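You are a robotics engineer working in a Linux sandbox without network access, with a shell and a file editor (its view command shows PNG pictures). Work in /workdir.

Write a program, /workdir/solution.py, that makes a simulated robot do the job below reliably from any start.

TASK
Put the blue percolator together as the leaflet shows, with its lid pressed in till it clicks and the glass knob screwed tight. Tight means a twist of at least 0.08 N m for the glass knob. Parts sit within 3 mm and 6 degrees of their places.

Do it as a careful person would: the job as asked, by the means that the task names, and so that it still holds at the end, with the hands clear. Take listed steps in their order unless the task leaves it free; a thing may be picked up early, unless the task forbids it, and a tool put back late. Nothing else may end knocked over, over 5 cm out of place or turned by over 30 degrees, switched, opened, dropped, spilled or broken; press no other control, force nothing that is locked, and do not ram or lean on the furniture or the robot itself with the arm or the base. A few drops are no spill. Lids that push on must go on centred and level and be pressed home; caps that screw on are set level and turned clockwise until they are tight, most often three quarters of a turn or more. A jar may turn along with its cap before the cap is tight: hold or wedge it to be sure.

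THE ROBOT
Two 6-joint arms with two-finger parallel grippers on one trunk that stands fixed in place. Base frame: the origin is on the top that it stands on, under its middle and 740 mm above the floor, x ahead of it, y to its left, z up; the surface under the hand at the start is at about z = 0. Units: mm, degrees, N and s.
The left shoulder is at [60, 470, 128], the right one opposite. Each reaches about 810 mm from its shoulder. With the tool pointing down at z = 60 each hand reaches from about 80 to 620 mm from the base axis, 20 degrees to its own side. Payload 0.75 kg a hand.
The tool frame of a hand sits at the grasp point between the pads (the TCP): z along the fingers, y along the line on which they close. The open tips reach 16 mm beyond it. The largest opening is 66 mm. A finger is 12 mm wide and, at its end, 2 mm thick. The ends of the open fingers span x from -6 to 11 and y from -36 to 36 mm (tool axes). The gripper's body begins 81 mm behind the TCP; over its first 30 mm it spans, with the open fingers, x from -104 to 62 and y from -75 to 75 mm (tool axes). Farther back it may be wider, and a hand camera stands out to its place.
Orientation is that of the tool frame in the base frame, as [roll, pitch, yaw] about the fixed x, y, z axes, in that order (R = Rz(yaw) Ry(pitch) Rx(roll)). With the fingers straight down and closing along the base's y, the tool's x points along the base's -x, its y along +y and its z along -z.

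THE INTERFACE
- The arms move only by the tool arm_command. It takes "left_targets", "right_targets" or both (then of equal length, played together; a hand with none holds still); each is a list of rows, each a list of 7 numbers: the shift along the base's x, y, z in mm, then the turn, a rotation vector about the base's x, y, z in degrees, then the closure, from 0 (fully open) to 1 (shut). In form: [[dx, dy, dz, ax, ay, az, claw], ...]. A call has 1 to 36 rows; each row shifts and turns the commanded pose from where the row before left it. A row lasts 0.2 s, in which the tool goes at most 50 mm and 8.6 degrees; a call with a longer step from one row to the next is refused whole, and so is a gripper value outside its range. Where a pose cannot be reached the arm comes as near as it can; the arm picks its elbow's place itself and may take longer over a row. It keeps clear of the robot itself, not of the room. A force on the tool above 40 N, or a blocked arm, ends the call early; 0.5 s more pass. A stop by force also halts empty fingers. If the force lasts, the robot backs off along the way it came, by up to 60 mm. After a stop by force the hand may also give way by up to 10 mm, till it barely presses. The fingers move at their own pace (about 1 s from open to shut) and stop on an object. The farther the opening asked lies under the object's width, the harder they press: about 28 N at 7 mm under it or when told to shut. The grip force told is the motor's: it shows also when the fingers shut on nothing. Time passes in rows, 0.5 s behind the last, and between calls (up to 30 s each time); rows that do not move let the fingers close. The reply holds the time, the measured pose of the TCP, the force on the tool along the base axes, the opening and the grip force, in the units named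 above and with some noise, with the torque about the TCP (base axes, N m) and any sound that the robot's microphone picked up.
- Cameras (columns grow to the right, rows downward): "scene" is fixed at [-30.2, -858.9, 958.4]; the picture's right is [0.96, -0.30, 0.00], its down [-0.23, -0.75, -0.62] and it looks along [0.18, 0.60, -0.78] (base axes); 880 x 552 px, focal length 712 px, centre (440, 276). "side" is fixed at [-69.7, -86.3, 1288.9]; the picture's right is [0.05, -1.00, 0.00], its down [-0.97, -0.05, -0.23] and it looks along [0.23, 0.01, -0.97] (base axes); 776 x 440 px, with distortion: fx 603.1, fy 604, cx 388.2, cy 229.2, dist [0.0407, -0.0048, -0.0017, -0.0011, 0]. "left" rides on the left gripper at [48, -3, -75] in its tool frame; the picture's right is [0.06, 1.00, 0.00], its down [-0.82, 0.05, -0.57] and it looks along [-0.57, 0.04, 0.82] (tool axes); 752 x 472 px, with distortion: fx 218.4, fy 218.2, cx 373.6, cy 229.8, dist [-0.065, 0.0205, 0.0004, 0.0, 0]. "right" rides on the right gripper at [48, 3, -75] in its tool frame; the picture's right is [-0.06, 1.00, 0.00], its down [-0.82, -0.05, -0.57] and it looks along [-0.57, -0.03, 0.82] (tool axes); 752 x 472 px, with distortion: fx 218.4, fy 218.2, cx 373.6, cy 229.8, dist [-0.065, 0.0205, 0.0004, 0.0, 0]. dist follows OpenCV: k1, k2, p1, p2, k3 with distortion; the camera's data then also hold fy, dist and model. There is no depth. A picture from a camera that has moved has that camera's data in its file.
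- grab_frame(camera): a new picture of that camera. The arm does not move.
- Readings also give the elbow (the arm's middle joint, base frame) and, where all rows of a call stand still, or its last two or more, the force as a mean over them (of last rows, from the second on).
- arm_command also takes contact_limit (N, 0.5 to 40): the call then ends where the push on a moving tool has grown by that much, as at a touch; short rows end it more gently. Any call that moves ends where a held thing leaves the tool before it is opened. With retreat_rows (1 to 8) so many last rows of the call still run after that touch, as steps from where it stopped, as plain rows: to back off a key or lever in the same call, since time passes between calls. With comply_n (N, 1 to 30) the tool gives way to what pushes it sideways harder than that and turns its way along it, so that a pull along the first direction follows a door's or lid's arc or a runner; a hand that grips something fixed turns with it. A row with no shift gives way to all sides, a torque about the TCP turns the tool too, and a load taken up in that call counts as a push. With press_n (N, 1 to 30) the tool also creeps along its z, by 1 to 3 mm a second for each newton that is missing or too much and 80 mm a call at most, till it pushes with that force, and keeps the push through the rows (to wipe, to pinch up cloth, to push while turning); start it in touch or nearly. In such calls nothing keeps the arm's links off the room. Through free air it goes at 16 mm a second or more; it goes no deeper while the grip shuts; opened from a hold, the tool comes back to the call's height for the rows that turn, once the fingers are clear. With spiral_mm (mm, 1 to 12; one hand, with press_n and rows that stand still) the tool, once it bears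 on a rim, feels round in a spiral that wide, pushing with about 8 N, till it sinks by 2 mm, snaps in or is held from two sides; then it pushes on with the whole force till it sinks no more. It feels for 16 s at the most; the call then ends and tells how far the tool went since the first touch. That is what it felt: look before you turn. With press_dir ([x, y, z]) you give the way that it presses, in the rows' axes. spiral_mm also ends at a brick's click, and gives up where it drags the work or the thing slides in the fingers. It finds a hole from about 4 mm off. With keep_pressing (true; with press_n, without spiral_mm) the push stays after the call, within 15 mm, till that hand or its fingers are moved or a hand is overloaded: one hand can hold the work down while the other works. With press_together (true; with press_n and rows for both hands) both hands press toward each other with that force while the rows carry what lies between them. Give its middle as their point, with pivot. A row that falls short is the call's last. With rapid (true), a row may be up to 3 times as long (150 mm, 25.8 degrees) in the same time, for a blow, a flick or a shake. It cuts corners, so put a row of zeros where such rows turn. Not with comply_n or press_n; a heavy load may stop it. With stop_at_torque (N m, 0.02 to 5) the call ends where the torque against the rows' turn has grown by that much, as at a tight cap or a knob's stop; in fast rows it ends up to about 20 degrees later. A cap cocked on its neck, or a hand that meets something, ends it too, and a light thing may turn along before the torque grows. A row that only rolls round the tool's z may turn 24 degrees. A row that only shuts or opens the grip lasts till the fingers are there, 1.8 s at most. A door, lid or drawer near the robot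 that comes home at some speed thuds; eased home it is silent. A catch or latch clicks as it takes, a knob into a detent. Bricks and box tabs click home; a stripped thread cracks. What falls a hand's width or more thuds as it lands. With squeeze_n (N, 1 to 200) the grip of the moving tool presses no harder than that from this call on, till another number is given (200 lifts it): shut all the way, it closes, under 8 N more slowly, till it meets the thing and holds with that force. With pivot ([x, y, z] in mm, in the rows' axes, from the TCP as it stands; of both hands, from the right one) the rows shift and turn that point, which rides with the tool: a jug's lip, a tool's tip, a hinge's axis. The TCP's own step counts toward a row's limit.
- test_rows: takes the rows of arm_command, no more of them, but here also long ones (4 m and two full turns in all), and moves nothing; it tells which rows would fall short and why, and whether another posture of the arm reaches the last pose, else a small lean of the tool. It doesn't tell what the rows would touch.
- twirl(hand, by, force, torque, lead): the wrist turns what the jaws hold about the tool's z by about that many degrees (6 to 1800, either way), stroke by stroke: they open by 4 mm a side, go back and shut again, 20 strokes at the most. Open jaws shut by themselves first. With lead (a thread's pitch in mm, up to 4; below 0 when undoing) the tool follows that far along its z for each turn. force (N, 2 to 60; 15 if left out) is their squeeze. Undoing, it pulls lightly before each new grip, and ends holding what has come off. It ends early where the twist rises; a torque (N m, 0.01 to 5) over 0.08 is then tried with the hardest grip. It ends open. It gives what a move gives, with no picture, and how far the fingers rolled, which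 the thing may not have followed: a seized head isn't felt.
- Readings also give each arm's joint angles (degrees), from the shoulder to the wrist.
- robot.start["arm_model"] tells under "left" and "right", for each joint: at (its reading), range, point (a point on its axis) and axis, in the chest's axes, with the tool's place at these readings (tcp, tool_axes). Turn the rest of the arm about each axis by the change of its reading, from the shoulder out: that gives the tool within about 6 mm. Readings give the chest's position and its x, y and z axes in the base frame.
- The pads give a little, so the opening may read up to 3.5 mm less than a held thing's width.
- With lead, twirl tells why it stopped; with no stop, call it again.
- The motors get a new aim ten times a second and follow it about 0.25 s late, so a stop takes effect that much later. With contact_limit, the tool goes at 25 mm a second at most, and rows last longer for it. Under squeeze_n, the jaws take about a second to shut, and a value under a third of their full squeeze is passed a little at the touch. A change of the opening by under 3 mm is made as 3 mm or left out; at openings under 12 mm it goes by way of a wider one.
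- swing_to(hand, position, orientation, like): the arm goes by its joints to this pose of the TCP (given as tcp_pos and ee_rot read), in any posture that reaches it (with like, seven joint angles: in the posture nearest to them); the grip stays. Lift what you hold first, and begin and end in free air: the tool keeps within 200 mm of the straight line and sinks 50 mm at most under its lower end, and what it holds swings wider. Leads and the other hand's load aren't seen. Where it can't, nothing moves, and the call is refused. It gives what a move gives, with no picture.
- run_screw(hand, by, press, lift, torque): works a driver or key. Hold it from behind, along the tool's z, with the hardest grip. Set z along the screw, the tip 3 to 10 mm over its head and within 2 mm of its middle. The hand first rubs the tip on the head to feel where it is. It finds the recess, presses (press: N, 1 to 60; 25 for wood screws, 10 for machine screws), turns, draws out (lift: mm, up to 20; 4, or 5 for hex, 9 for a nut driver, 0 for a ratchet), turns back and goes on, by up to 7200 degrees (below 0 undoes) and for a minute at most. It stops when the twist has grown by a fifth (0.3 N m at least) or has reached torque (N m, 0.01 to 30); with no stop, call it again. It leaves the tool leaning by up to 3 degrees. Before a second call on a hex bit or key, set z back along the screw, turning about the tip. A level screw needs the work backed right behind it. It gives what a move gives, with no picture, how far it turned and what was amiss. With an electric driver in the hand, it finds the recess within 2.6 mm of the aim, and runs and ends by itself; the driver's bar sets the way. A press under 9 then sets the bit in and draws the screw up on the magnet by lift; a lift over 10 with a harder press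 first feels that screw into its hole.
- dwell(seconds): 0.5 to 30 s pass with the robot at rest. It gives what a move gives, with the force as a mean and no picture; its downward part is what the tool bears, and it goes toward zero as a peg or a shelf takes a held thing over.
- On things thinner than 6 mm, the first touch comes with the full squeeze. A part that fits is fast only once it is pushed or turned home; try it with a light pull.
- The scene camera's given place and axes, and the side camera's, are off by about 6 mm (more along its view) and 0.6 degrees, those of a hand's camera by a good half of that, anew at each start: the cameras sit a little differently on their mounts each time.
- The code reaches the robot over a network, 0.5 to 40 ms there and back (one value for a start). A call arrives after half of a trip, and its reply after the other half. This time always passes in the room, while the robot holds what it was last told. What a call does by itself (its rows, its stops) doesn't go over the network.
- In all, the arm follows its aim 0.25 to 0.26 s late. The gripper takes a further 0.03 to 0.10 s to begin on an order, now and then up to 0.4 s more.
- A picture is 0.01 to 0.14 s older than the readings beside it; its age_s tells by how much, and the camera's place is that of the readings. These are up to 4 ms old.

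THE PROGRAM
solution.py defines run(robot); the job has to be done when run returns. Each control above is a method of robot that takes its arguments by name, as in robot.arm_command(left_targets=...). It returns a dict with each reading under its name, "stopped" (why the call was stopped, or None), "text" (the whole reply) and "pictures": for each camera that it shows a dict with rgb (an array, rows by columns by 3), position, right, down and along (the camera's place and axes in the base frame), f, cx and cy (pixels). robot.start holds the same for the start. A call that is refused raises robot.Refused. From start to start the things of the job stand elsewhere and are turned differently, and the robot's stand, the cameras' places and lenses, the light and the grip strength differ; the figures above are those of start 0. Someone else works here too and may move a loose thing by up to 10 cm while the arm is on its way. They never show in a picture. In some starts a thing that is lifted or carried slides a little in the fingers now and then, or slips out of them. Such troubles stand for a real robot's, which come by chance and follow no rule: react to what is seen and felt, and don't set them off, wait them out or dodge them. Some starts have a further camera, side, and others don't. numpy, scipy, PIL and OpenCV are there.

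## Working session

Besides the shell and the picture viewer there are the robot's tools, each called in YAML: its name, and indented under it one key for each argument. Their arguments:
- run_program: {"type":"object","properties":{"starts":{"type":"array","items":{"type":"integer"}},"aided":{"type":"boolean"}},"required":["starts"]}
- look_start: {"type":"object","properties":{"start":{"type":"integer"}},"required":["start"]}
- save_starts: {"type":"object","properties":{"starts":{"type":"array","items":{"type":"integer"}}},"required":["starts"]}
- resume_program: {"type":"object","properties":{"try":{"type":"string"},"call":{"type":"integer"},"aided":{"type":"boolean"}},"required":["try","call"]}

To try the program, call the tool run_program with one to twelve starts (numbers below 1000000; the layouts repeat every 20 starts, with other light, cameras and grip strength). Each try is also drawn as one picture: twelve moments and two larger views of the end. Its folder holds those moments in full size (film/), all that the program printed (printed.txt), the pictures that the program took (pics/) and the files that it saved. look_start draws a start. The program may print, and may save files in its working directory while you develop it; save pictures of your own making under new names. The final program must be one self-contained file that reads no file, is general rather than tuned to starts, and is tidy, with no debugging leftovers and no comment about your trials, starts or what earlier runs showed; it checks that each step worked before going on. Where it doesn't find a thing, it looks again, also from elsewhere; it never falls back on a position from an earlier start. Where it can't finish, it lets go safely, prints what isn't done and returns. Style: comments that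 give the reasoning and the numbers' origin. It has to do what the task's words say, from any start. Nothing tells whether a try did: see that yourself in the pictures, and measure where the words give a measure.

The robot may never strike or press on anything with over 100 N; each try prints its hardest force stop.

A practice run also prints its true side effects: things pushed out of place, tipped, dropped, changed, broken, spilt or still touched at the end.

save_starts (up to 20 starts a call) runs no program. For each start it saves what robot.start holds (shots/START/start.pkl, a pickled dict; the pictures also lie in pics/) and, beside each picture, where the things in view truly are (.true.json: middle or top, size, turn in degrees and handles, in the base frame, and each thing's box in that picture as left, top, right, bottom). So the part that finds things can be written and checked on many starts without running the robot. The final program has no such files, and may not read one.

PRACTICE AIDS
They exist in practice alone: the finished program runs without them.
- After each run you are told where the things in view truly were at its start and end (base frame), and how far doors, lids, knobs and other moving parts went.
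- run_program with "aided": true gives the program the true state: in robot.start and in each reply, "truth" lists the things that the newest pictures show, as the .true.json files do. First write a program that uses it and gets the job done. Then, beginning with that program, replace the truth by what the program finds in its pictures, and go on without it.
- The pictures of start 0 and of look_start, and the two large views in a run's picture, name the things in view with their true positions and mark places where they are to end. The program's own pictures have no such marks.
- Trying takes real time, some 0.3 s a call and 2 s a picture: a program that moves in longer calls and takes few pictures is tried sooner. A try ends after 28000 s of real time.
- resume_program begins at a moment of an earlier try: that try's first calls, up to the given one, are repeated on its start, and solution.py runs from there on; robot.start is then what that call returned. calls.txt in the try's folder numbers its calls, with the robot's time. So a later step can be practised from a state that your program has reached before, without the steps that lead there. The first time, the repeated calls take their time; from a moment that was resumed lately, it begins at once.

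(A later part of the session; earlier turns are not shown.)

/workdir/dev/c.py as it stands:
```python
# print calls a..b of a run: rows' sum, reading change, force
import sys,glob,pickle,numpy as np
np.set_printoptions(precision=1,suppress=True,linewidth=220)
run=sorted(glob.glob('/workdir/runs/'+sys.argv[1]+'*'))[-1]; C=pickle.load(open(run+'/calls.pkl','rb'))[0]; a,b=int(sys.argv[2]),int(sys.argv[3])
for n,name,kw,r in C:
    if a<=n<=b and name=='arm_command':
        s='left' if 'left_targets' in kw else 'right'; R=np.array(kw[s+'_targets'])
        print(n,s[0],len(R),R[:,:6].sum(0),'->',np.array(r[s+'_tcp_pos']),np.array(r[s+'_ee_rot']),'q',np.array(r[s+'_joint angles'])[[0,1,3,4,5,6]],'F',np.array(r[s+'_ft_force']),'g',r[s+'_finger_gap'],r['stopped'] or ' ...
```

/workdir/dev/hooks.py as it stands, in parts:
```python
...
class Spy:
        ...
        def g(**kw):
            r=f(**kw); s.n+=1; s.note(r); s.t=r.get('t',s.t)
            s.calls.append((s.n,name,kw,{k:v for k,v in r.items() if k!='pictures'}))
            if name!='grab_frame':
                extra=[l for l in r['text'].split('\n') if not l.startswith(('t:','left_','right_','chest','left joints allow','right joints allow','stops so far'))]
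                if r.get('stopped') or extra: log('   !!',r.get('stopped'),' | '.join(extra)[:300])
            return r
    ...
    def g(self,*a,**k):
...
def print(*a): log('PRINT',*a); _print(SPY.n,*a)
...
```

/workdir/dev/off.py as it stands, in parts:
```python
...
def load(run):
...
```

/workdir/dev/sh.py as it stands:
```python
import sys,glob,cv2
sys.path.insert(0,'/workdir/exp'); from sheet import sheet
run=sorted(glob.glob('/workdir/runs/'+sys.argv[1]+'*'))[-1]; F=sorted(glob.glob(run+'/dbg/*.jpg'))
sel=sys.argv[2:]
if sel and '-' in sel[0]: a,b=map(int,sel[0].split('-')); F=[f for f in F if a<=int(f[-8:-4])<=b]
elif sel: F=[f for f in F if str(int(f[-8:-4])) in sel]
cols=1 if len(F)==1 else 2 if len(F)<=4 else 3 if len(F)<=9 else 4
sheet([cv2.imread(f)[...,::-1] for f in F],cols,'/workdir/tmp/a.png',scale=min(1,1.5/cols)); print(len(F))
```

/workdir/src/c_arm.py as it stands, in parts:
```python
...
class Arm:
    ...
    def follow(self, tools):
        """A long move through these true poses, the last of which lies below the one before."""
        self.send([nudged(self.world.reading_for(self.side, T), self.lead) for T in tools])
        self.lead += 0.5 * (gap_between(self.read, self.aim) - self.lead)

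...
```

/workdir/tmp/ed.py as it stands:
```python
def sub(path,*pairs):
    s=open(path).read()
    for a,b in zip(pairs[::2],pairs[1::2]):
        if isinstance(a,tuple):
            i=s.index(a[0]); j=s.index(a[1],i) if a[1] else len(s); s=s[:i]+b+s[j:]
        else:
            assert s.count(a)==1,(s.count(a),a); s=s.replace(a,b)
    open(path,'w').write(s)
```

```bash
cd /workdir; sed -n '/add lid/,$p' runs/017_start2/log.txt | cut -c1-250; grep -B8 -A6 'out of reach' runs/017_start17/log.txt | cut -c1-250 | head -40
```

```text
 231 add lid
 231 pick right lid -18
 236   look lid 0.73/166/s3 knob 0.68/63/s1 
 239   look lid 0.80/151/s1 knob 0.57/66/s6 
 242   approach 3 calls [ 0.8 -0.1 -0.9] drag 4.4
 244   lower True 2 calls [ 0.8  0.3 -0.2] F 4.3 drag 4.9
 247   lower True 3 calls [ 0.1 -0.6  0.6] F 4.6 drag 4.7
 249   look lid 0.79/148/s1 knob 0.58/41/s6 
 254   look lid 0.78/127/s0 knob 0.59/67/s1 | hand [-2.8 -0.2 37.5] lean [17.4  0.1] gap 33.0 {lid [218.0, -280.0] t0 y-125 z34.0}
 254 fit right lid -48.37759034759391
 257   look lid 0.72/127/s0 plate 0.96/44/s6 pot 0.93/86/s0 | hand [-2.8 -0.2 37.4] lean [17.2  0.1] gap 33.0 {lid [278.0, 42.0] t3 y138 z134.0}
 260   approach 2 calls [ 1.3 -0.8 -0.4] drag 5.2
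 262   look lid 0.77/127/s0 | hand [-2.8 -0.2 37.4] lean [17.5  0.3] gap 33.0 {lid [243.0, 75.0] t1 y138 z144.0}
 264   approach 2 calls [-0.1  0.4 -0.9] drag 4.9
 275   lower False 11 calls [ 0.4 -0.4 -8.5] F 9.3 drag 4.3
 275 press_home right [-2.8 -0.2 37.4]
 289    !! None heard: snap
 289   lower True 14 calls [  0.2  -1.2 -19.6] F 16.3 drag 4.3
 289 leave right lid -48.37759034759391
 294   look lid 0.82/151/s0 
 294   seat [ -0.6  -0.3 129.3] lean 0.5 {lid [243.0, 73.0] t0 y141 z129.0} {pot [242.0, 72.0] t0 y-129 z0.0}
 294 add knob
 294 pick right knob 18
 298   look knob 0.69/53/s3 
 301   look knob 0.71/62/s3 
 303   approach 2 calls [-0.5 -0.  -1.4] drag 4.8
 307   lower True 4 calls [ 0.1 -0.7 -0.5] F 4.8 drag 4.8
 310   lower True 3 calls [-0.6 -0.5 -0.1] F 5.4 drag 5.3
 312   look knob 0.56/63/s2 
 314    !! stopped in row 3 (right hand): the held thing left the tool; the commanded pose is now the measured one stopped in row 3 (right hand): the held thing left the tool; the commanded pose is now the measured one
 314 PRINT Setback: the right arm stopped: stopped in row 3 (right hand): the held thing left the tool; the commanded pose is now the measured one.
 314 recover
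 317 seek knob [ 309.1 -423.    60.4]
 320   look  
 320 found pot [-2.4 -0.1] lid [-4.  -1.4] knob [-8.6 -2.3] handle [228.0] leaflet [ 484. -496.] {pot [242.0, 72.0] t0 y-129 z0.0}
 320 pick right knob 18
 324   look knob 0.62/54/s7 ~pot 0.98/19/s10 
 327   look knob 0.47/61/s9 
 330   approach 3 calls [ 0.7 -0.4 -0.1] drag 5.3
 334   lower True 4 calls [ 0.  -0.6 -0. ] F 5.2 drag 5.3
 336   lower True 2 calls [ 0.6 -0.5 -0.6] F 6.1 drag 5.1
 338   look knob 0.40/62/s4 
 343   look knob 0.39/46/s6 | hand [ 8.  -0.7 31.1] lean [-15.8   0.5] gap 33.0 {knob [284.0, -358.0] t122 y-46 z26.0}
 343 put_down right knob [ 80. 150.   0.]
 346   look knob 0.39/45/s1 | hand [ 7.7 -0.8 31.3] lean [-16.3   0.9] gap 33.0 {knob [295.0, -326.0] t121 y-40 z20.0}
 351   approach 5 calls [ 0.2 -1.7 -1.1] drag 5.5
 358   lower False 7 calls [  0.2  -2.4 -12.6] F 13.2 drag 5.0
 364   look knob 0.49/61/s0 
 364 pick right knob 18
 368   look knob 0.59/53/s1 pot 0.76/28/s7 
 371   look knob 0.48/61/s1 
 376   approach 5 calls [ 0.2 -0.2 -0. ] drag 4.9
 379   lower True 3 calls [ 0.7 -0.  -0.6] F 5.1 drag 5.1
 381   lower True 2 calls [ 0.9 -0.7 -0.7] F 4.8 drag 4.9
 383   look knob 0.37/62/s1 
 388   look knob 0.33/46/s2 | hand [ 8.8 -0.7 32.2] lean [-18.5   1. ] gap 33.0 {knob [294.0, -325.0] t123 y-39 z26.0}
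 388 put_down right knob [ 80. 150.   0.]
 391   look knob 0.42/45/s8 ~pot 0.60/21/s13 | hand [ 8.7 -0.9 32.2] lean [-16.7   2.6] gap 33.0 {knob [84.0, 147.0] t123 y17 z8.0}
 394   approach 3 calls [-0.5  1.5 -0.3] drag 3.0
 406   lower False 12 calls [-0.5 -1.3 -9.7] F 8.8 drag 4.1
 412   look knob 0.44/61/s1 ~pot 0.48/22/s7 
 412 pick left knob 0
 417   look knob 0.72/53/s2 pot 0.85/30/s1 
 420   look knob 0.65/54/s3 ~pot 0.68/25/s7 
 423   approach 3 calls [ 0.3  0.4 -0.5] drag 4.2
 427   lower True 4 calls [0.3 0.3 0.1] F 4.2 drag 3.9
 429   lower True 2 calls [ 0.2  0.1 -0.7] F 4.2 drag 3.7
 431   look knob 0.48/62/s7 ~pot 0.72/21/s4 
 436   look knob 0.51/42/s1 pot 0.68/30/s6 | hand [ 4.3 -0.1 29.3] lean [-0.8 -0.5] gap 33.0 {knob [84.0, 151.0] t122 y16 z26.0}
 436 fit left knob 84.18788093664534
 439   look knob 0.54/44/s4 lid 0.69/136/s2 | hand [ 5.1  0.1 29.1] lean [-0.8 -1.1] gap 32.4 {knob [245.0, 103.0] t119 y-153 z173.0}
 442   approach 2 calls [-1.  -0.5  0.2] drag 3.6
 444   look knob 0.48/44/s2 lid 0.75/79/s3 | hand [ 5.6  0.2 28.8] lean [-1.  -1.5] gap 32.4 {knob [243.0, 73.0] t119 y-155 z157.0}
 446   approach 2 calls [-0.6  0.1 -0.6] drag 3.1
 456   lower False 10 calls [-0.   0.5 -6.4] F 11.4 drag 2.9
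 456 screw
 479   twist True 
        tq -1 -2 5 3 1 3 1 1 3 4 8 7 7 9 8 12 10 10 8 7 8 9 17 
        Fz 8 6 6 5 8 7 8 7 9 14 6 13 11 6 13 10 6 11 10 9 8 8 13 
        z  184.9 184.7 184.3 184.2 184.7 184.7 184.6 184.6 184.7 184.8 184.7 184.8 184.7 184.5 184.6 184.5 184.5 184.5 184.5 184.4 184.3 184.3 184.6 gap 32.4
 480     {knob [247.0, 72.0] t119 y-11 z144.0} {lid [247.0, 72.0] t0 y137 z129.0} {pot [246.0, 71.0] t0 y-133 z0.0}
 480 leave left knob -225.84558648950892
 485   look knob 0.63/53/s2 lid 0.88/87/s5 
 485   seat [ -0.8   1.1 154.4] lean 1.0 {knob [247.0, 72.0] t120 y-12 z144.0} {pot [246.0, 71.0] t0 y-133 z0.0}
 486 PRINT The percolator is put together.
 115   look basket 0.58/215/s1 plate 0.76/24/s2 pot 0.93/23/s2 
 118   look basket 0.64/180/s0 
 121   approach 3 calls [ 0.4 -0.2 -0.4] drag 4.0
 124   lower True 3 calls [ 0.5 -0.1 -0.6] F 4.2 drag 4.3
 127   lower True 3 calls [-0.1 -0.3  1.1] F 4.6 drag 4.6
 129   look basket 0.60/166/s1 
 134   look basket 0.68/142/s0 | hand [ 4.   0.1 45.3] lean [ 0.3 -0. ] gap 13.9 {basket [290.0, 308.0] t0 y159 z35.0}
 134 fit left basket -174.2858210530013
 135    !! None left hand out of reach, approached as far as the arm can: row 24 (row 24: joint 5 at its end (1 is at the shoulder); short by 4.0 mm and 1.0 degrees)
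 135 PRINT Setback: the left arm stopped: out of reach.
 135 recover
 135 fit left basket -174.2858210530013
 138   look basket 0.74/141/s0 stem 0.67/161/s5 pot 0.90/87/s0 lid 0.70/166/s1 | hand [ 4.   0.2 45.3] lean [ 0.4 -0.2] gap 13.9 {basket [199.0, -16.0] t2 y20 z151.0}
 143   approach 4 calls [-0.1 -0.4 -0.9] drag 4.4
 145   look basket 0.77/141/s0 ~stem 0.85/20/s3 pot 0.79/106/s0 plate 0.72/50/s3 lid 0.63/166/s1 | hand [ 4.1  0.2 45.3] lean [ 0.2 -0.2] gap 13.9 {basket [241.0, -13.0] t0 y20 z150.0}
 146   approach 1 calls [-0.  -0.4  0.5] drag 4.3
```

```bash
cd /workdir && for k in 1 3 6 12 17; do echo == $k; sed -n '/screw/,$p' runs/017_start$k/log.txt | grep -v 'look\|approach\|lower' | cut -c1-200; done
```

```text
== 1
 410 screw
 418   twist False 
        tq 7 6 5 8 10 0 3 -1 
        Fz -0 3 6 3 5 6 9 8 
        z  180.8 180.6 180.3 179.9 179.4 179.1 178.6 178.6 gap 31.2
 419     {knob [216.0, 18.0] t0 y-83 z153.0} {lid [216.0, 18.0] t0 y120 z129.0} {pot [218.0, 18.0] t0 y-14 z0.0}
 423 screw
 463   twist True 
        tq 3 7 5 -4 1 6 7 4 1 -2 9 3 5 7 6 12 16 16 21 
        Fz -0 -1 -0 2 1 2 3 6 8 12 8 8 10 14 13 14 13 13 9 
        z  182.4 182.3 182.2 182.2 181.9 181.8 181.3 181.3 181.0 180.8 180.7 180.4 180.5 180.0 179.7 179.7 179.6 179.3 179.4 gap 31.1
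 464     {knob [216.0, 18.0] t0 y22 z150.0} {lid [216.0, 18.0] t0 y115 z129.0} {pot [217.0, 18.0] t0 y-19 z0.0}
 464 leave left knob -231.46267710213982
 469   seat [ -0.9  -0.4 150.2] lean 1.0 {knob [216.0, 18.0] t0 y21 z150.0} {pot [217.0, 18.0] t0 y-19 z0.0}
 470 PRINT The percolator is put together.
== 3
 378 screw
 400   twist False 
        tq 4 3 5 2 2 4 2 6 3 7 4 8 5 7 0 12 12 2 3 6 4 10 
        Fz 5 8 9 8 9 10 9 10 9 12 10 11 12 11 5 11 10 7 9 9 8 9 
        z  182.9 182.8 182.7 182.4 182.1 182.0 181.8 181.9 182.1 181.8 181.5 181.4 181.6 181.0 181.0 180.6 180.6 180.5 180.5 180.2 180.3 179.5 gap 31.1
 401     {knob [255.0, 192.0] t0 y10 z151.0} {lid [255.0, 192.0] t0 y113 z129.0} {pot [255.0, 193.0] t0 y82 z0.0}
 405 screw
 432   twist True 
        tq 4 4 15 17 31 
        Fz 4 6 7 8 9 
        z  179.8 179.7 179.5 179.4 179.4 gap 31.6
 433     {knob [255.0, 192.0] t0 y-43 z150.0} {lid [255.0, 192.0] t0 y112 z129.0} {pot [255.0, 193.0] t0 y82 z0.0}
 433 leave left knob -574.7684405961922
 439   seat [ -0.8  -1.2 150.1] lean 1.9 {knob [255.0, 192.0] t0 y-44 z150.0} {pot [255.0, 193.0] t0 y82 z0.0}
 440 PRINT The percolator is put together.
== 6
 495 screw
 518   twist False 
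        tq 2 3 2 8 2 5 3 5 8 7 5 3 9 6 5 4 5 3 1 3 8 3 7 
        Fz 4 7 2 2 7 6 8 9 7 8 8 9 8 6 12 5 12 14 8 13 12 10 11 
        z  181.6 181.5 181.5 181.4 181.2 181.3 180.6 180.5 180.3 180.2 180.2 180.3 179.9 179.9 179.6 179.2 178.9 179.0 178.5 178.4 178.5 178.1 178.3 gap 31.0
 519     {knob [283.0, -112.0] t1 y155 z151.0} {lid [283.0, -112.0] t1 y180 z129.0} {pot [282.0, -113.0] t1 y-93 z-1.0}
 523 screw
 550   twist True 
        tq 7 12 9 12 5 23 
        Fz 8 2 4 7 7 6 
        z  177.8 177.7 177.7 177.6 177.7 177.4 gap 31.7
 551     {knob [288.0, -115.0] t0 y96 z150.0} {lid [288.0, -115.0] t0 y164 z129.0} {pot [288.0, -117.0] t0 y-108 z0.0}
 551 leave right knob -461.88436274622836
 557   seat [  0.    0.  149.1] lean 0.0 {knob [288.0, -115.0] t0 y96 z150.0} {pot [288.0, -116.0] t0 y-109 z0.0}
 558 PRINT The percolator is put together.
== 12
 423 screw
 444   twist False 
        tq 5 5 6 -1 7 4 -2 4 4 2 2 7 7 4 6 0 4 2 1 3 3 
        Fz 3 5 5 8 10 10 9 6 9 9 6 15 12 10 10 9 11 9 11 8 7 
        z  182.3 182.0 181.7 181.8 181.5 181.2 181.4 181.2 180.8 180.4 180.5 180.5 180.1 180.1 180.1 180.0 179.8 179.6 179.5 179.4 179.5 gap 30.4
 445     {knob [156.0, -127.0] t1 y-130 z151.0} {lid [156.0, -127.0] t1 y-99 z129.0} {pot [156.0, -127.0] t1 y160 z-1.0}
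 449 screw
 478   twist True 
        tq 3 5 15 13 16 30 
        Fz 5 5 6 10 9 8 
        z  176.1 176.0 175.8 175.8 175.8 175.7 gap 31.4
 479     {knob [156.0, -125.0] t0 y172 z150.0} {lid [156.0, -125.0] t0 y-106 z129.0} {pot [155.0, -125.0] t0 y154 z0.0}
 479 leave right knob -445.65388627657217
 485   seat [  0.3  -0.1 151.9] lean 2.2 {knob [156.0, -125.0] t0 y171 z150.0} {pot [155.0, -125.0] t0 y154 z0.0}
 486 PRINT The percolator is put together.
== 17
 349 screw
 375   twist False 
        tq 2 -4 1 2 -5 3 -4 6 3 2 7 9 5 8 9 5 5 6 6 3 9 9 7 2 2 -1 
        Fz 4 12 11 5 12 2 14 4 3 4 5 6 10 9 9 14 8 9 9 9 12 7 14 15 15 15 
        z  178.4 178.0 177.9 177.8 177.8 177.9 177.9 178.1 178.0 177.7 177.9 177.9 178.1 178.0 178.0 178.0 177.8 177.6 177.1 176.8 176.5 176.2 176.0 175.9 175.6 175.5 gap 31.7
 376     {knob [238.0, -15.0] t0 y54 z151.0} {lid [238.0, -15.0] t0 y-130 z129.0} {pot [239.0, -17.0] t0 y-74 z0.0}
 379 screw
 405   twist True 
        tq 0 2 15 20 
        Fz 7 7 1 1 
        z  175.4 175.5 175.7 175.8 gap 31.0
 406     {knob [238.0, -16.0] t0 y5 z150.0} {lid [238.0, -16.0] t0 y-136 z129.0} {pot [238.0, -18.0] t0 y-81 z0.0}
 406 leave right knob -452.4033339779047
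 411   seat [  0.9  -0.2 148.2] lean 2.5 {knob [238.0, -16.0] t0 y5 z150.0} {pot [238.0, -18.0] t0 y-81 z0.0}
 412 PRINT The percolator is put together.
```

```bash
cd /workdir && python3 dev/c.py 017_start2 308 317; python3 dev/sh.py 017_start2 301 312 324 327 338 343 417 436 485; python3 - <<'EOF'
import pickle
C=pickle.load(open('/workdir/runs/017_start2/calls.pkl','rb'))[0]
for n in (313,314,315): r=C[n-1][3]; print(n,r['right_finger_gap'],r['right_grasp_force'],r.get('heard'),[t for t in r.get('truth',[]) if 'knob' in t['name']])
print([t for t in C[323][3]['truth'] if 'knob' in t['name']])
EOF
```

```text
308 r 1 [ 0.  0. -2.  0.  0.  0.] -> [ 320.3 -421.7   37.8] [ 173.9   19.8 -176.6] q [  6.8 -14.9 149.   11.3  26.4  -7. ] F [0.4 1.4 5. ] g 60.9 
309 r 1 [ 0.  0. -2.  0.  0.  0.] -> [ 320.5 -421.8   36.2] [ 173.9   19.8 -176.6] q [  6.8 -14.6 149.   11.3  25.9  -7. ] F [ 0.  -0.4  5.7] g 60.9 
310 r 1 [ 0.  0. -1.  0.  0.  0.] -> [ 321.  -421.6   35.2] [ 173.9   19.7 -176.8] q [  6.8 -14.3 149.1  11.4  25.7  -7.1] F [0.8 0.5 5.4] g 60.9 
311 r 1 [0. 0. 0. 0. 0. 0.] -> [ 321.  -421.6   35.1] [ 173.9   19.7 -176.8] q [  6.8 -14.3 149.1  11.5  25.6  -7.1] F [ 0.6 -0.2  4.5] g 60.9 
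313 r 3 [0. 0. 0. 0. 0. 0.] -> [ 320.7 -421.8   34.4] [ 173.9   19.7 -176.8] q [  6.8 -14.2 149.2  11.5  25.5  -7.1] F [ 2.9 -0.7  6.7] g 31.2 
314 r 3 [-0.1  3.2 35.1  0.8  0.   0.9] -> [ 315.6 -419.6   62.7] [ 173.1   18.5 -175.9] q [  6.5 -19.5 146.4  10.7  34.9  -6.6] F [ 0.4 -0.3  0.4] g 0.0 stopped in row 3 (right hand): the held thing left the tool; the commanded pose is now the measured one
315 r 3 [0. 0. 0. 0. 0. 0.] -> [ 315.6 -419.6   62.7] [ 173.1   18.5 -175.9] q [  6.5 -19.5 146.4  10.7  34.9  -6.6] F [0.1 0.1 0.8] g 9.9 
316 r 5 [-0.1  4.6 70.1  1.  -0.   1.8] -> [ 315.  -415.3  127.7] [ 172.    17.9 -174.4] q [  6.1 -26.8 137.6  10.   51.7  -5.8] F [ 2.3  0.5 -5.6] g 9.9 
317 r 1 [ 0.5  0.3  5.1  0.  -0.7 -0.1] -> [ 316.  -415.5  131.9] [ 172.2   18.5 -174.6] q [  6.2 -27.3 137.2   9.6  51.9  -5.3] F [ 1.9 -0.2 -6.3] g 9.9 
9
313 31.2 32.8 None [{'name': 'glass knob', 'centre': [322.0, -417.0, 15.0], 'size': [34.0, 34.0, 30.0], 'yaw': 124.0, 'tilt': 0, 'foot_top_z': [0.0, 30.0]}]
314 0.0 26.1 None [{'name': 'glass knob', 'centre': [282.0, -359.0, 17.0], 'size': [34.0, 34.0, 30.0], 'yaw': -51.0, 'tilt': 123, 'foot_top_z': [-7.0, 41.0]}]
315 9.9 0.0 None [{'name': 'glass knob', 'centre': [283.0, -359.0, 17.0], 'size': [34.0, 34.0, 30.0], 'yaw': -52.0, 'tilt': 126, 'foot_top_z': [-8.0, 41.0]}]
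[{'name': 'glass knob', 'centre': [283.0, -359.0, 17.0], 'size': [34.0, 34.0, 30.0], 'yaw': -52.0, 'tilt': 126, 'foot_top_z': [-8.0, 41.0]}]
```

View /workdir/tmp/a.png

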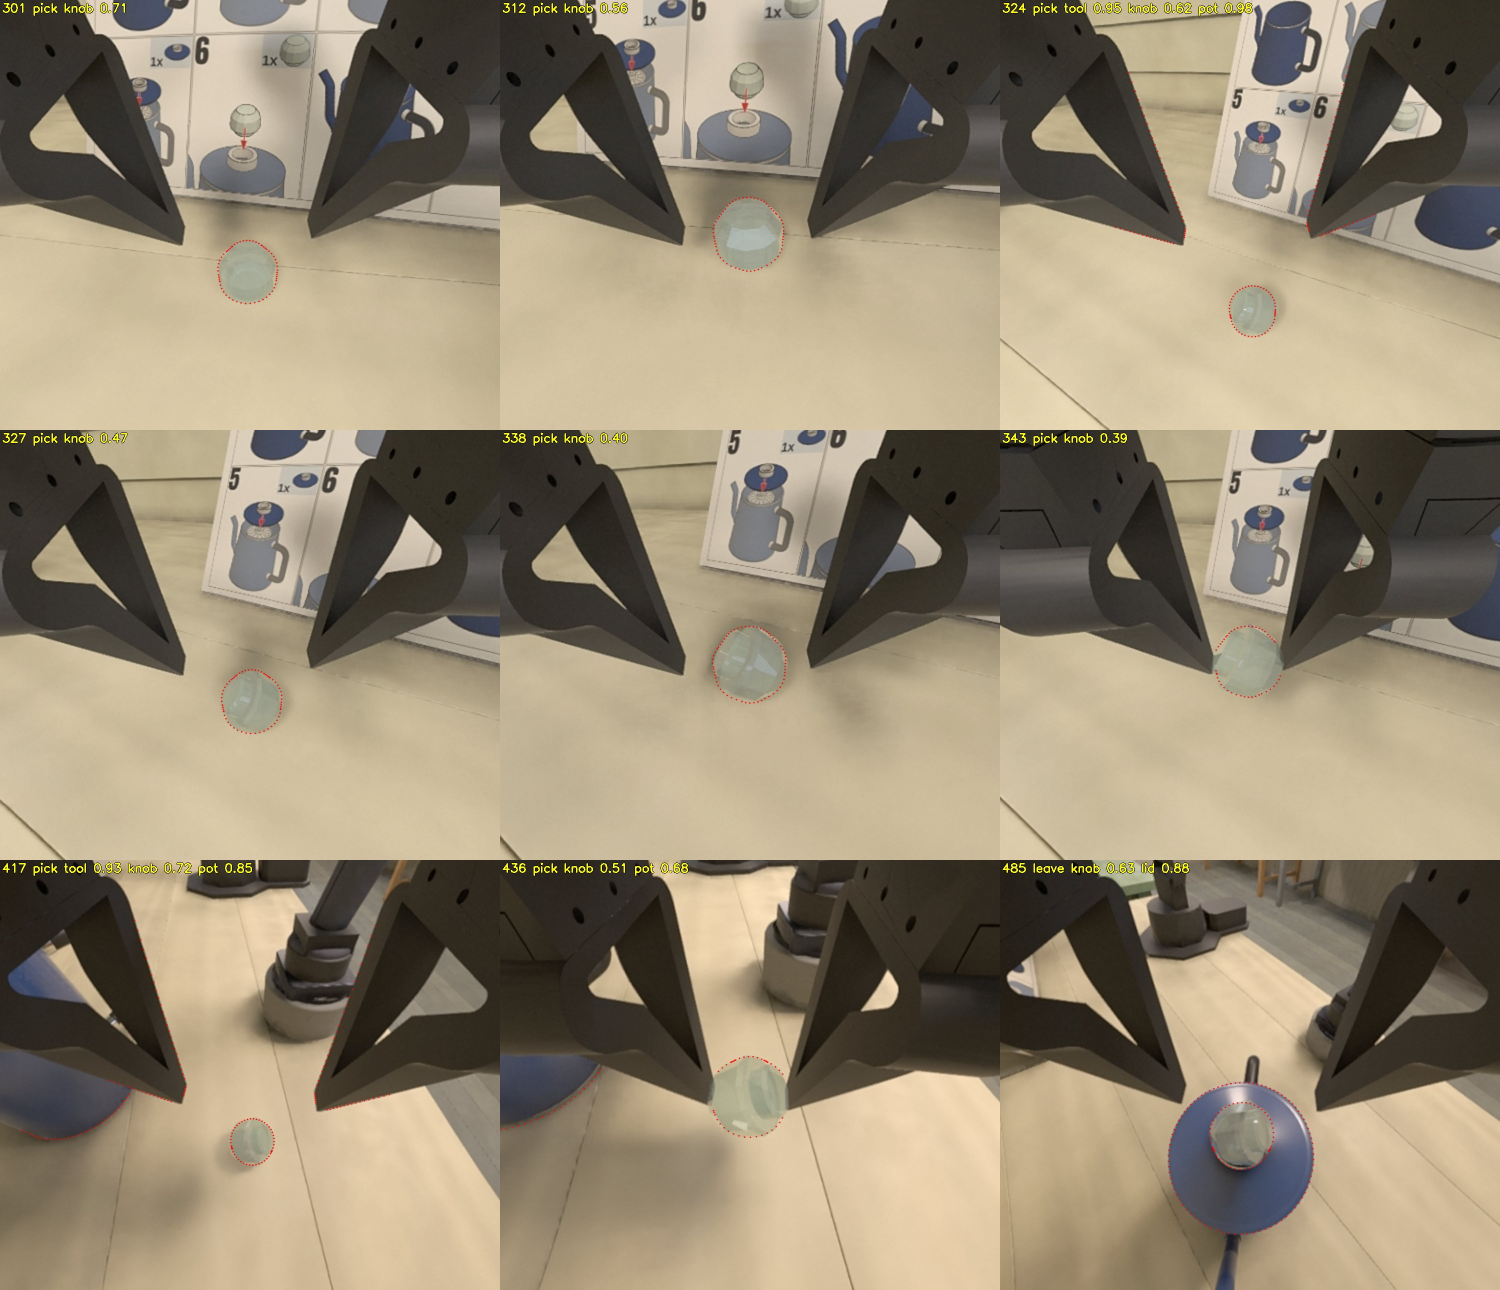

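```bash
cd /workdir
cat > solution.py <<'EOF'
def run(robot):
    def go(rows):
        r=robot.arm_command(right_targets=rows); g=robot.grab_frame(camera='right')
        k=[(t['centre'],t['tilt']) for t in g.get('truth',[]) if 'knob' in t['name']]
        print(r['t'],r['right_tcp_pos'][2],r['right_finger_gap'],r['right_grasp_force'],(r['stopped'] or '')[:60],k); return r
    go([[0,0,0,0,0,0,1]]*3)
    go([[0,0,0,0,0,0,1]]*5)
    for i in range(11):
        if go([[0,0,5,0,0,0,1]])['stopped']: break
    go([[0,0,0,0,0,0,1]]*3)
EOF
```

```text
(no output)
```

resume_program:
  try: "017_start2"
  call: 312
  aided: true

```text
start 2: the program ran to its end; ended at 324 s after 28 calls; force stops 0; side effects: perc knob is still touched; picture: runs/018_start2/film.png
truly, at the start (base frame, mm): percolator pot middle [243.0, 73.0, 68.0], turned -130.0 degrees; pump stem middle [323.0, 421.0, 68.0], turned -153.0 degrees; percolator basket middle [135.0, 313.0, 23.0], turned -32.0 degrees; spreader plate middle [335.0, 255.0, 9.0], turned -148.0 degrees; percolator lid middle [218.0, -280.0, 14.0], turned -125.0 degrees; glass knob middle [321.0, -417.0, 15.0], turned 124.0 degrees; leaflet middle [490.0, -453.0, 133.0], turned -93.0 degrees
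truly, at the end (base frame, mm): percolator pot middle [242.0, 72.0, 68.0], turned -129.0 degrees; pump stem middle [243.0, 73.0, 72.0], turned 157.0 degrees; percolator basket middle [244.0, 73.0, 98.0], turned -31.0 degrees; spreader plate middle [244.0, 73.0, 125.0], turned -174.0 degrees; percolator lid middle [243.0, 73.0, 143.0], turned 141.0 degrees; glass knob middle [318.0, -423.0, 62.0], turned 122.0 degrees; leaflet middle [490.0, -453.0, 133.0], turned -93.0 degrees
312.8 34.3 31.2 33.0  [([322.0, -417.0, 15.0], 0)]
314.4 34.3 31.2 32.9  [([322.0, -417.0, 15.0], 0)]
315.1 34.4 31.2 33.2  [([320.0, -417.0, 15.0], 1)]
315.8 37.6 31.2 33.2  [([317.0, -418.0, 18.0], 1)]
316.5 42.3 31.2 33.9  [([317.0, -419.0, 23.0], 1)]
317.3 47.7 32.7 0.1  [([317.0, -420.0, 28.0], 1)]
318.0 51.8 31.2 32.5  [([318.0, -420.0, 32.0], 1)]
318.8 57.0 31.2 32.8  [([317.0, -421.0, 38.0], 1)]
319.6 62.0 31.2 33.6  [([317.0, -421.0, 42.0], 1)]
320.3 66.6 31.2 33.4  [([318.0, -422.0, 47.0], 1)]
321.0 72.1 31.2 33.0  [([318.0, -422.0, 53.0], 1)]
321.7 76.7 31.2 33.0  [([318.0, -423.0, 57.0], 1)]
322.5 81.5 31.2 33.6  [([319.0, -423.0, 62.0], 1)]
323.6 81.5 31.2 32.9  [([318.0, -423.0, 62.0], 1)]
```

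```bash
cd /workdir && cat > solution.py <<'EOF'
def run(robot):
    def go(rows,look=False):
        r=robot.arm_command(right_targets=rows); k=''
        if look or r['stopped']:
            g=robot.grab_frame(camera='right'); k=[(round(r['right_tcp_pos'][2]-t['centre'][2],1),t['centre'],t['tilt']) for t in g.get('truth',[]) if 'knob' in t['name']]
        if k or r['right_grasp_force']<28: print(r['t'],r['right_tcp_pos'][2],r['right_finger_gap'],r['right_grasp_force'],(r['stopped'] or '')[:60],k)
        return r
    go([[0,0,-4,0,0,0,.09]]*2)
    go([[0,0,0,0,0,0,1]]*3,True)
    go([[0,0,12,0,0,0,1]]*3,True)
    go([[0,0,30,0,0,0,1]]*3,True)
    for i in range(8):
        s=1-2*(i%2)
        for j in range(4):
            if go([[0,25*s,0,0,0,0,1]]*2,j==3)['stopped']: return
    for i in range(3):
        go([[0,0,-18,0,0,0,1]]*7,True); go([[0,0,0,0,0,0,.3]]*3); go([[0,0,0,0,0,0,1]]*3,True)
        go([[0,0,12,0,0,0,1]]*3,True)
        if go([[0,0,30,0,0,0,1]]*3,True)['stopped']: return
EOF
```

```text
(no output)
```

resume_program:
  try: "017_start2"
  call: 312
  aided: true

```text
start 2: the program ran to its end; ended at 366 s after 74 calls; force stops 0; side effects: perc knob is still touched; picture: runs/019_start2/film.png
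truly, at the start (base frame, mm): percolator pot middle [243.0, 73.0, 68.0], turned -130.0 degrees; pump stem middle [323.0, 421.0, 68.0], turned -153.0 degrees; percolator basket middle [135.0, 313.0, 23.0], turned -32.0 degrees; spreader plate middle [335.0, 255.0, 9.0], turned -148.0 degrees; percolator lid middle [218.0, -280.0, 14.0], turned -125.0 degrees; glass knob middle [321.0, -417.0, 15.0], turned 124.0 degrees; leaflet middle [490.0, -453.0, 133.0], turned -93.0 degrees
truly, at the end (base frame, mm): percolator pot middle [242.0, 72.0, 68.0], turned -129.0 degrees; spreader plate middle [244.0, 73.0, 125.0], turned -174.0 degrees; percolator lid middle [243.0, 73.0, 143.0], turned 141.0 degrees; glass knob middle [321.0, -427.0, 132.0], turned 119.0 degrees; leaflet middle [490.0, -453.0, 133.0], turned -93.0 degrees
312.2 27.0 60.9 0.0  
313.8 26.5 32.1 32.9  [(11.5, [322.0, -416.0, 15.0], 0)]
314.9 55.5 32.1 33.3  [(11.5, [317.0, -421.0, 44.0], 1)]
316.0 143.3 32.1 33.2  [(10.3, [320.0, -427.0, 133.0], 2)]
319.8 147.3 32.1 33.3  [(6.3, [331.0, -226.0, 141.0], 5)]
323.4 149.5 32.1 33.7  [(10.5, [326.0, -425.0, 139.0], 2)]
327.1 146.2 32.1 32.8  [(6.2, [330.0, -226.0, 140.0], 5)]
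330.8 149.1 32.1 32.8  [(11.1, [326.0, -425.0, 138.0], 2)]
334.4 146.4 32.1 32.8  [(6.4, [331.0, -225.0, 140.0], 5)]
338.1 148.9 32.1 33.5  [(10.9, [325.0, -426.0, 138.0], 2)]
341.8 146.8 32.1 33.2  [(5.8, [330.0, -226.0, 141.0], 6)]
345.4 149.7 32.1 32.7  [(10.7, [325.0, -425.0, 139.0], 2)]
347.4 26.9 32.1 33.1  [(10.9, [321.0, -416.0, 16.0], 0)]
348.7 25.9 45.9 0.2  
350.0 25.6 32.1 32.8  [(10.6, [321.0, -415.0, 15.0], 0)]
351.1 55.1 32.1 32.9  [(10.1, [317.0, -420.0, 45.0], 2)]
352.3 143.1 32.1 32.5  [(10.1, [321.0, -427.0, 133.0], 3)]
354.2 27.1 32.1 32.9  [(10.1, [321.0, -416.0, 17.0], 0)]
355.5 26.1 45.9 0.0  
357.0 26.2 31.8 32.7  [(11.2, [321.0, -416.0, 15.0], 0)]
358.1 55.0 31.8 33.1  [(11.0, [317.0, -421.0, 44.0], 2)]
359.3 144.1 31.8 33.0  [(10.1, [320.0, -426.0, 134.0], 2)]
361.2 27.3 31.8 32.7  [(11.3, [321.0, -416.0, 16.0], 0)]
362.5 26.3 45.9 0.1  
364.1 26.4 31.8 32.8  [(11.4, [321.0, -415.0, 15.0], 0)]
365.2 55.2 31.8 32.9  [(11.2, [317.0, -421.0, 44.0], 1)]
366.3 142.9 31.8 32.8  [(10.9, [321.0, -427.0, 132.0], 2)]
```

```bash
cd /workdir && ls && cat build.sh && wc -l src/*.py
```

```text
__pycache__
build.sh
dev
exp
pics
runs
shots
solution.py
src
start0
tmp
#!/bin/sh
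# build.sh            -> final program;  build.sh FILE -> with dev hooks and an experiment
cd /workdir
if [ -z "$1" ]; then cat src/*.py > solution.py; else cat src/*.py dev/hooks.py "$@" > solution.py; fi
python3 -m py_compile solution.py && wc -l solution.py
  269 src/a_base.py
  321 src/b_vision.py
  131 src/c_arm.py
  217 src/d_plan.py
  184 src/e_find.py
  441 src/f_job.py
 1563 total
```

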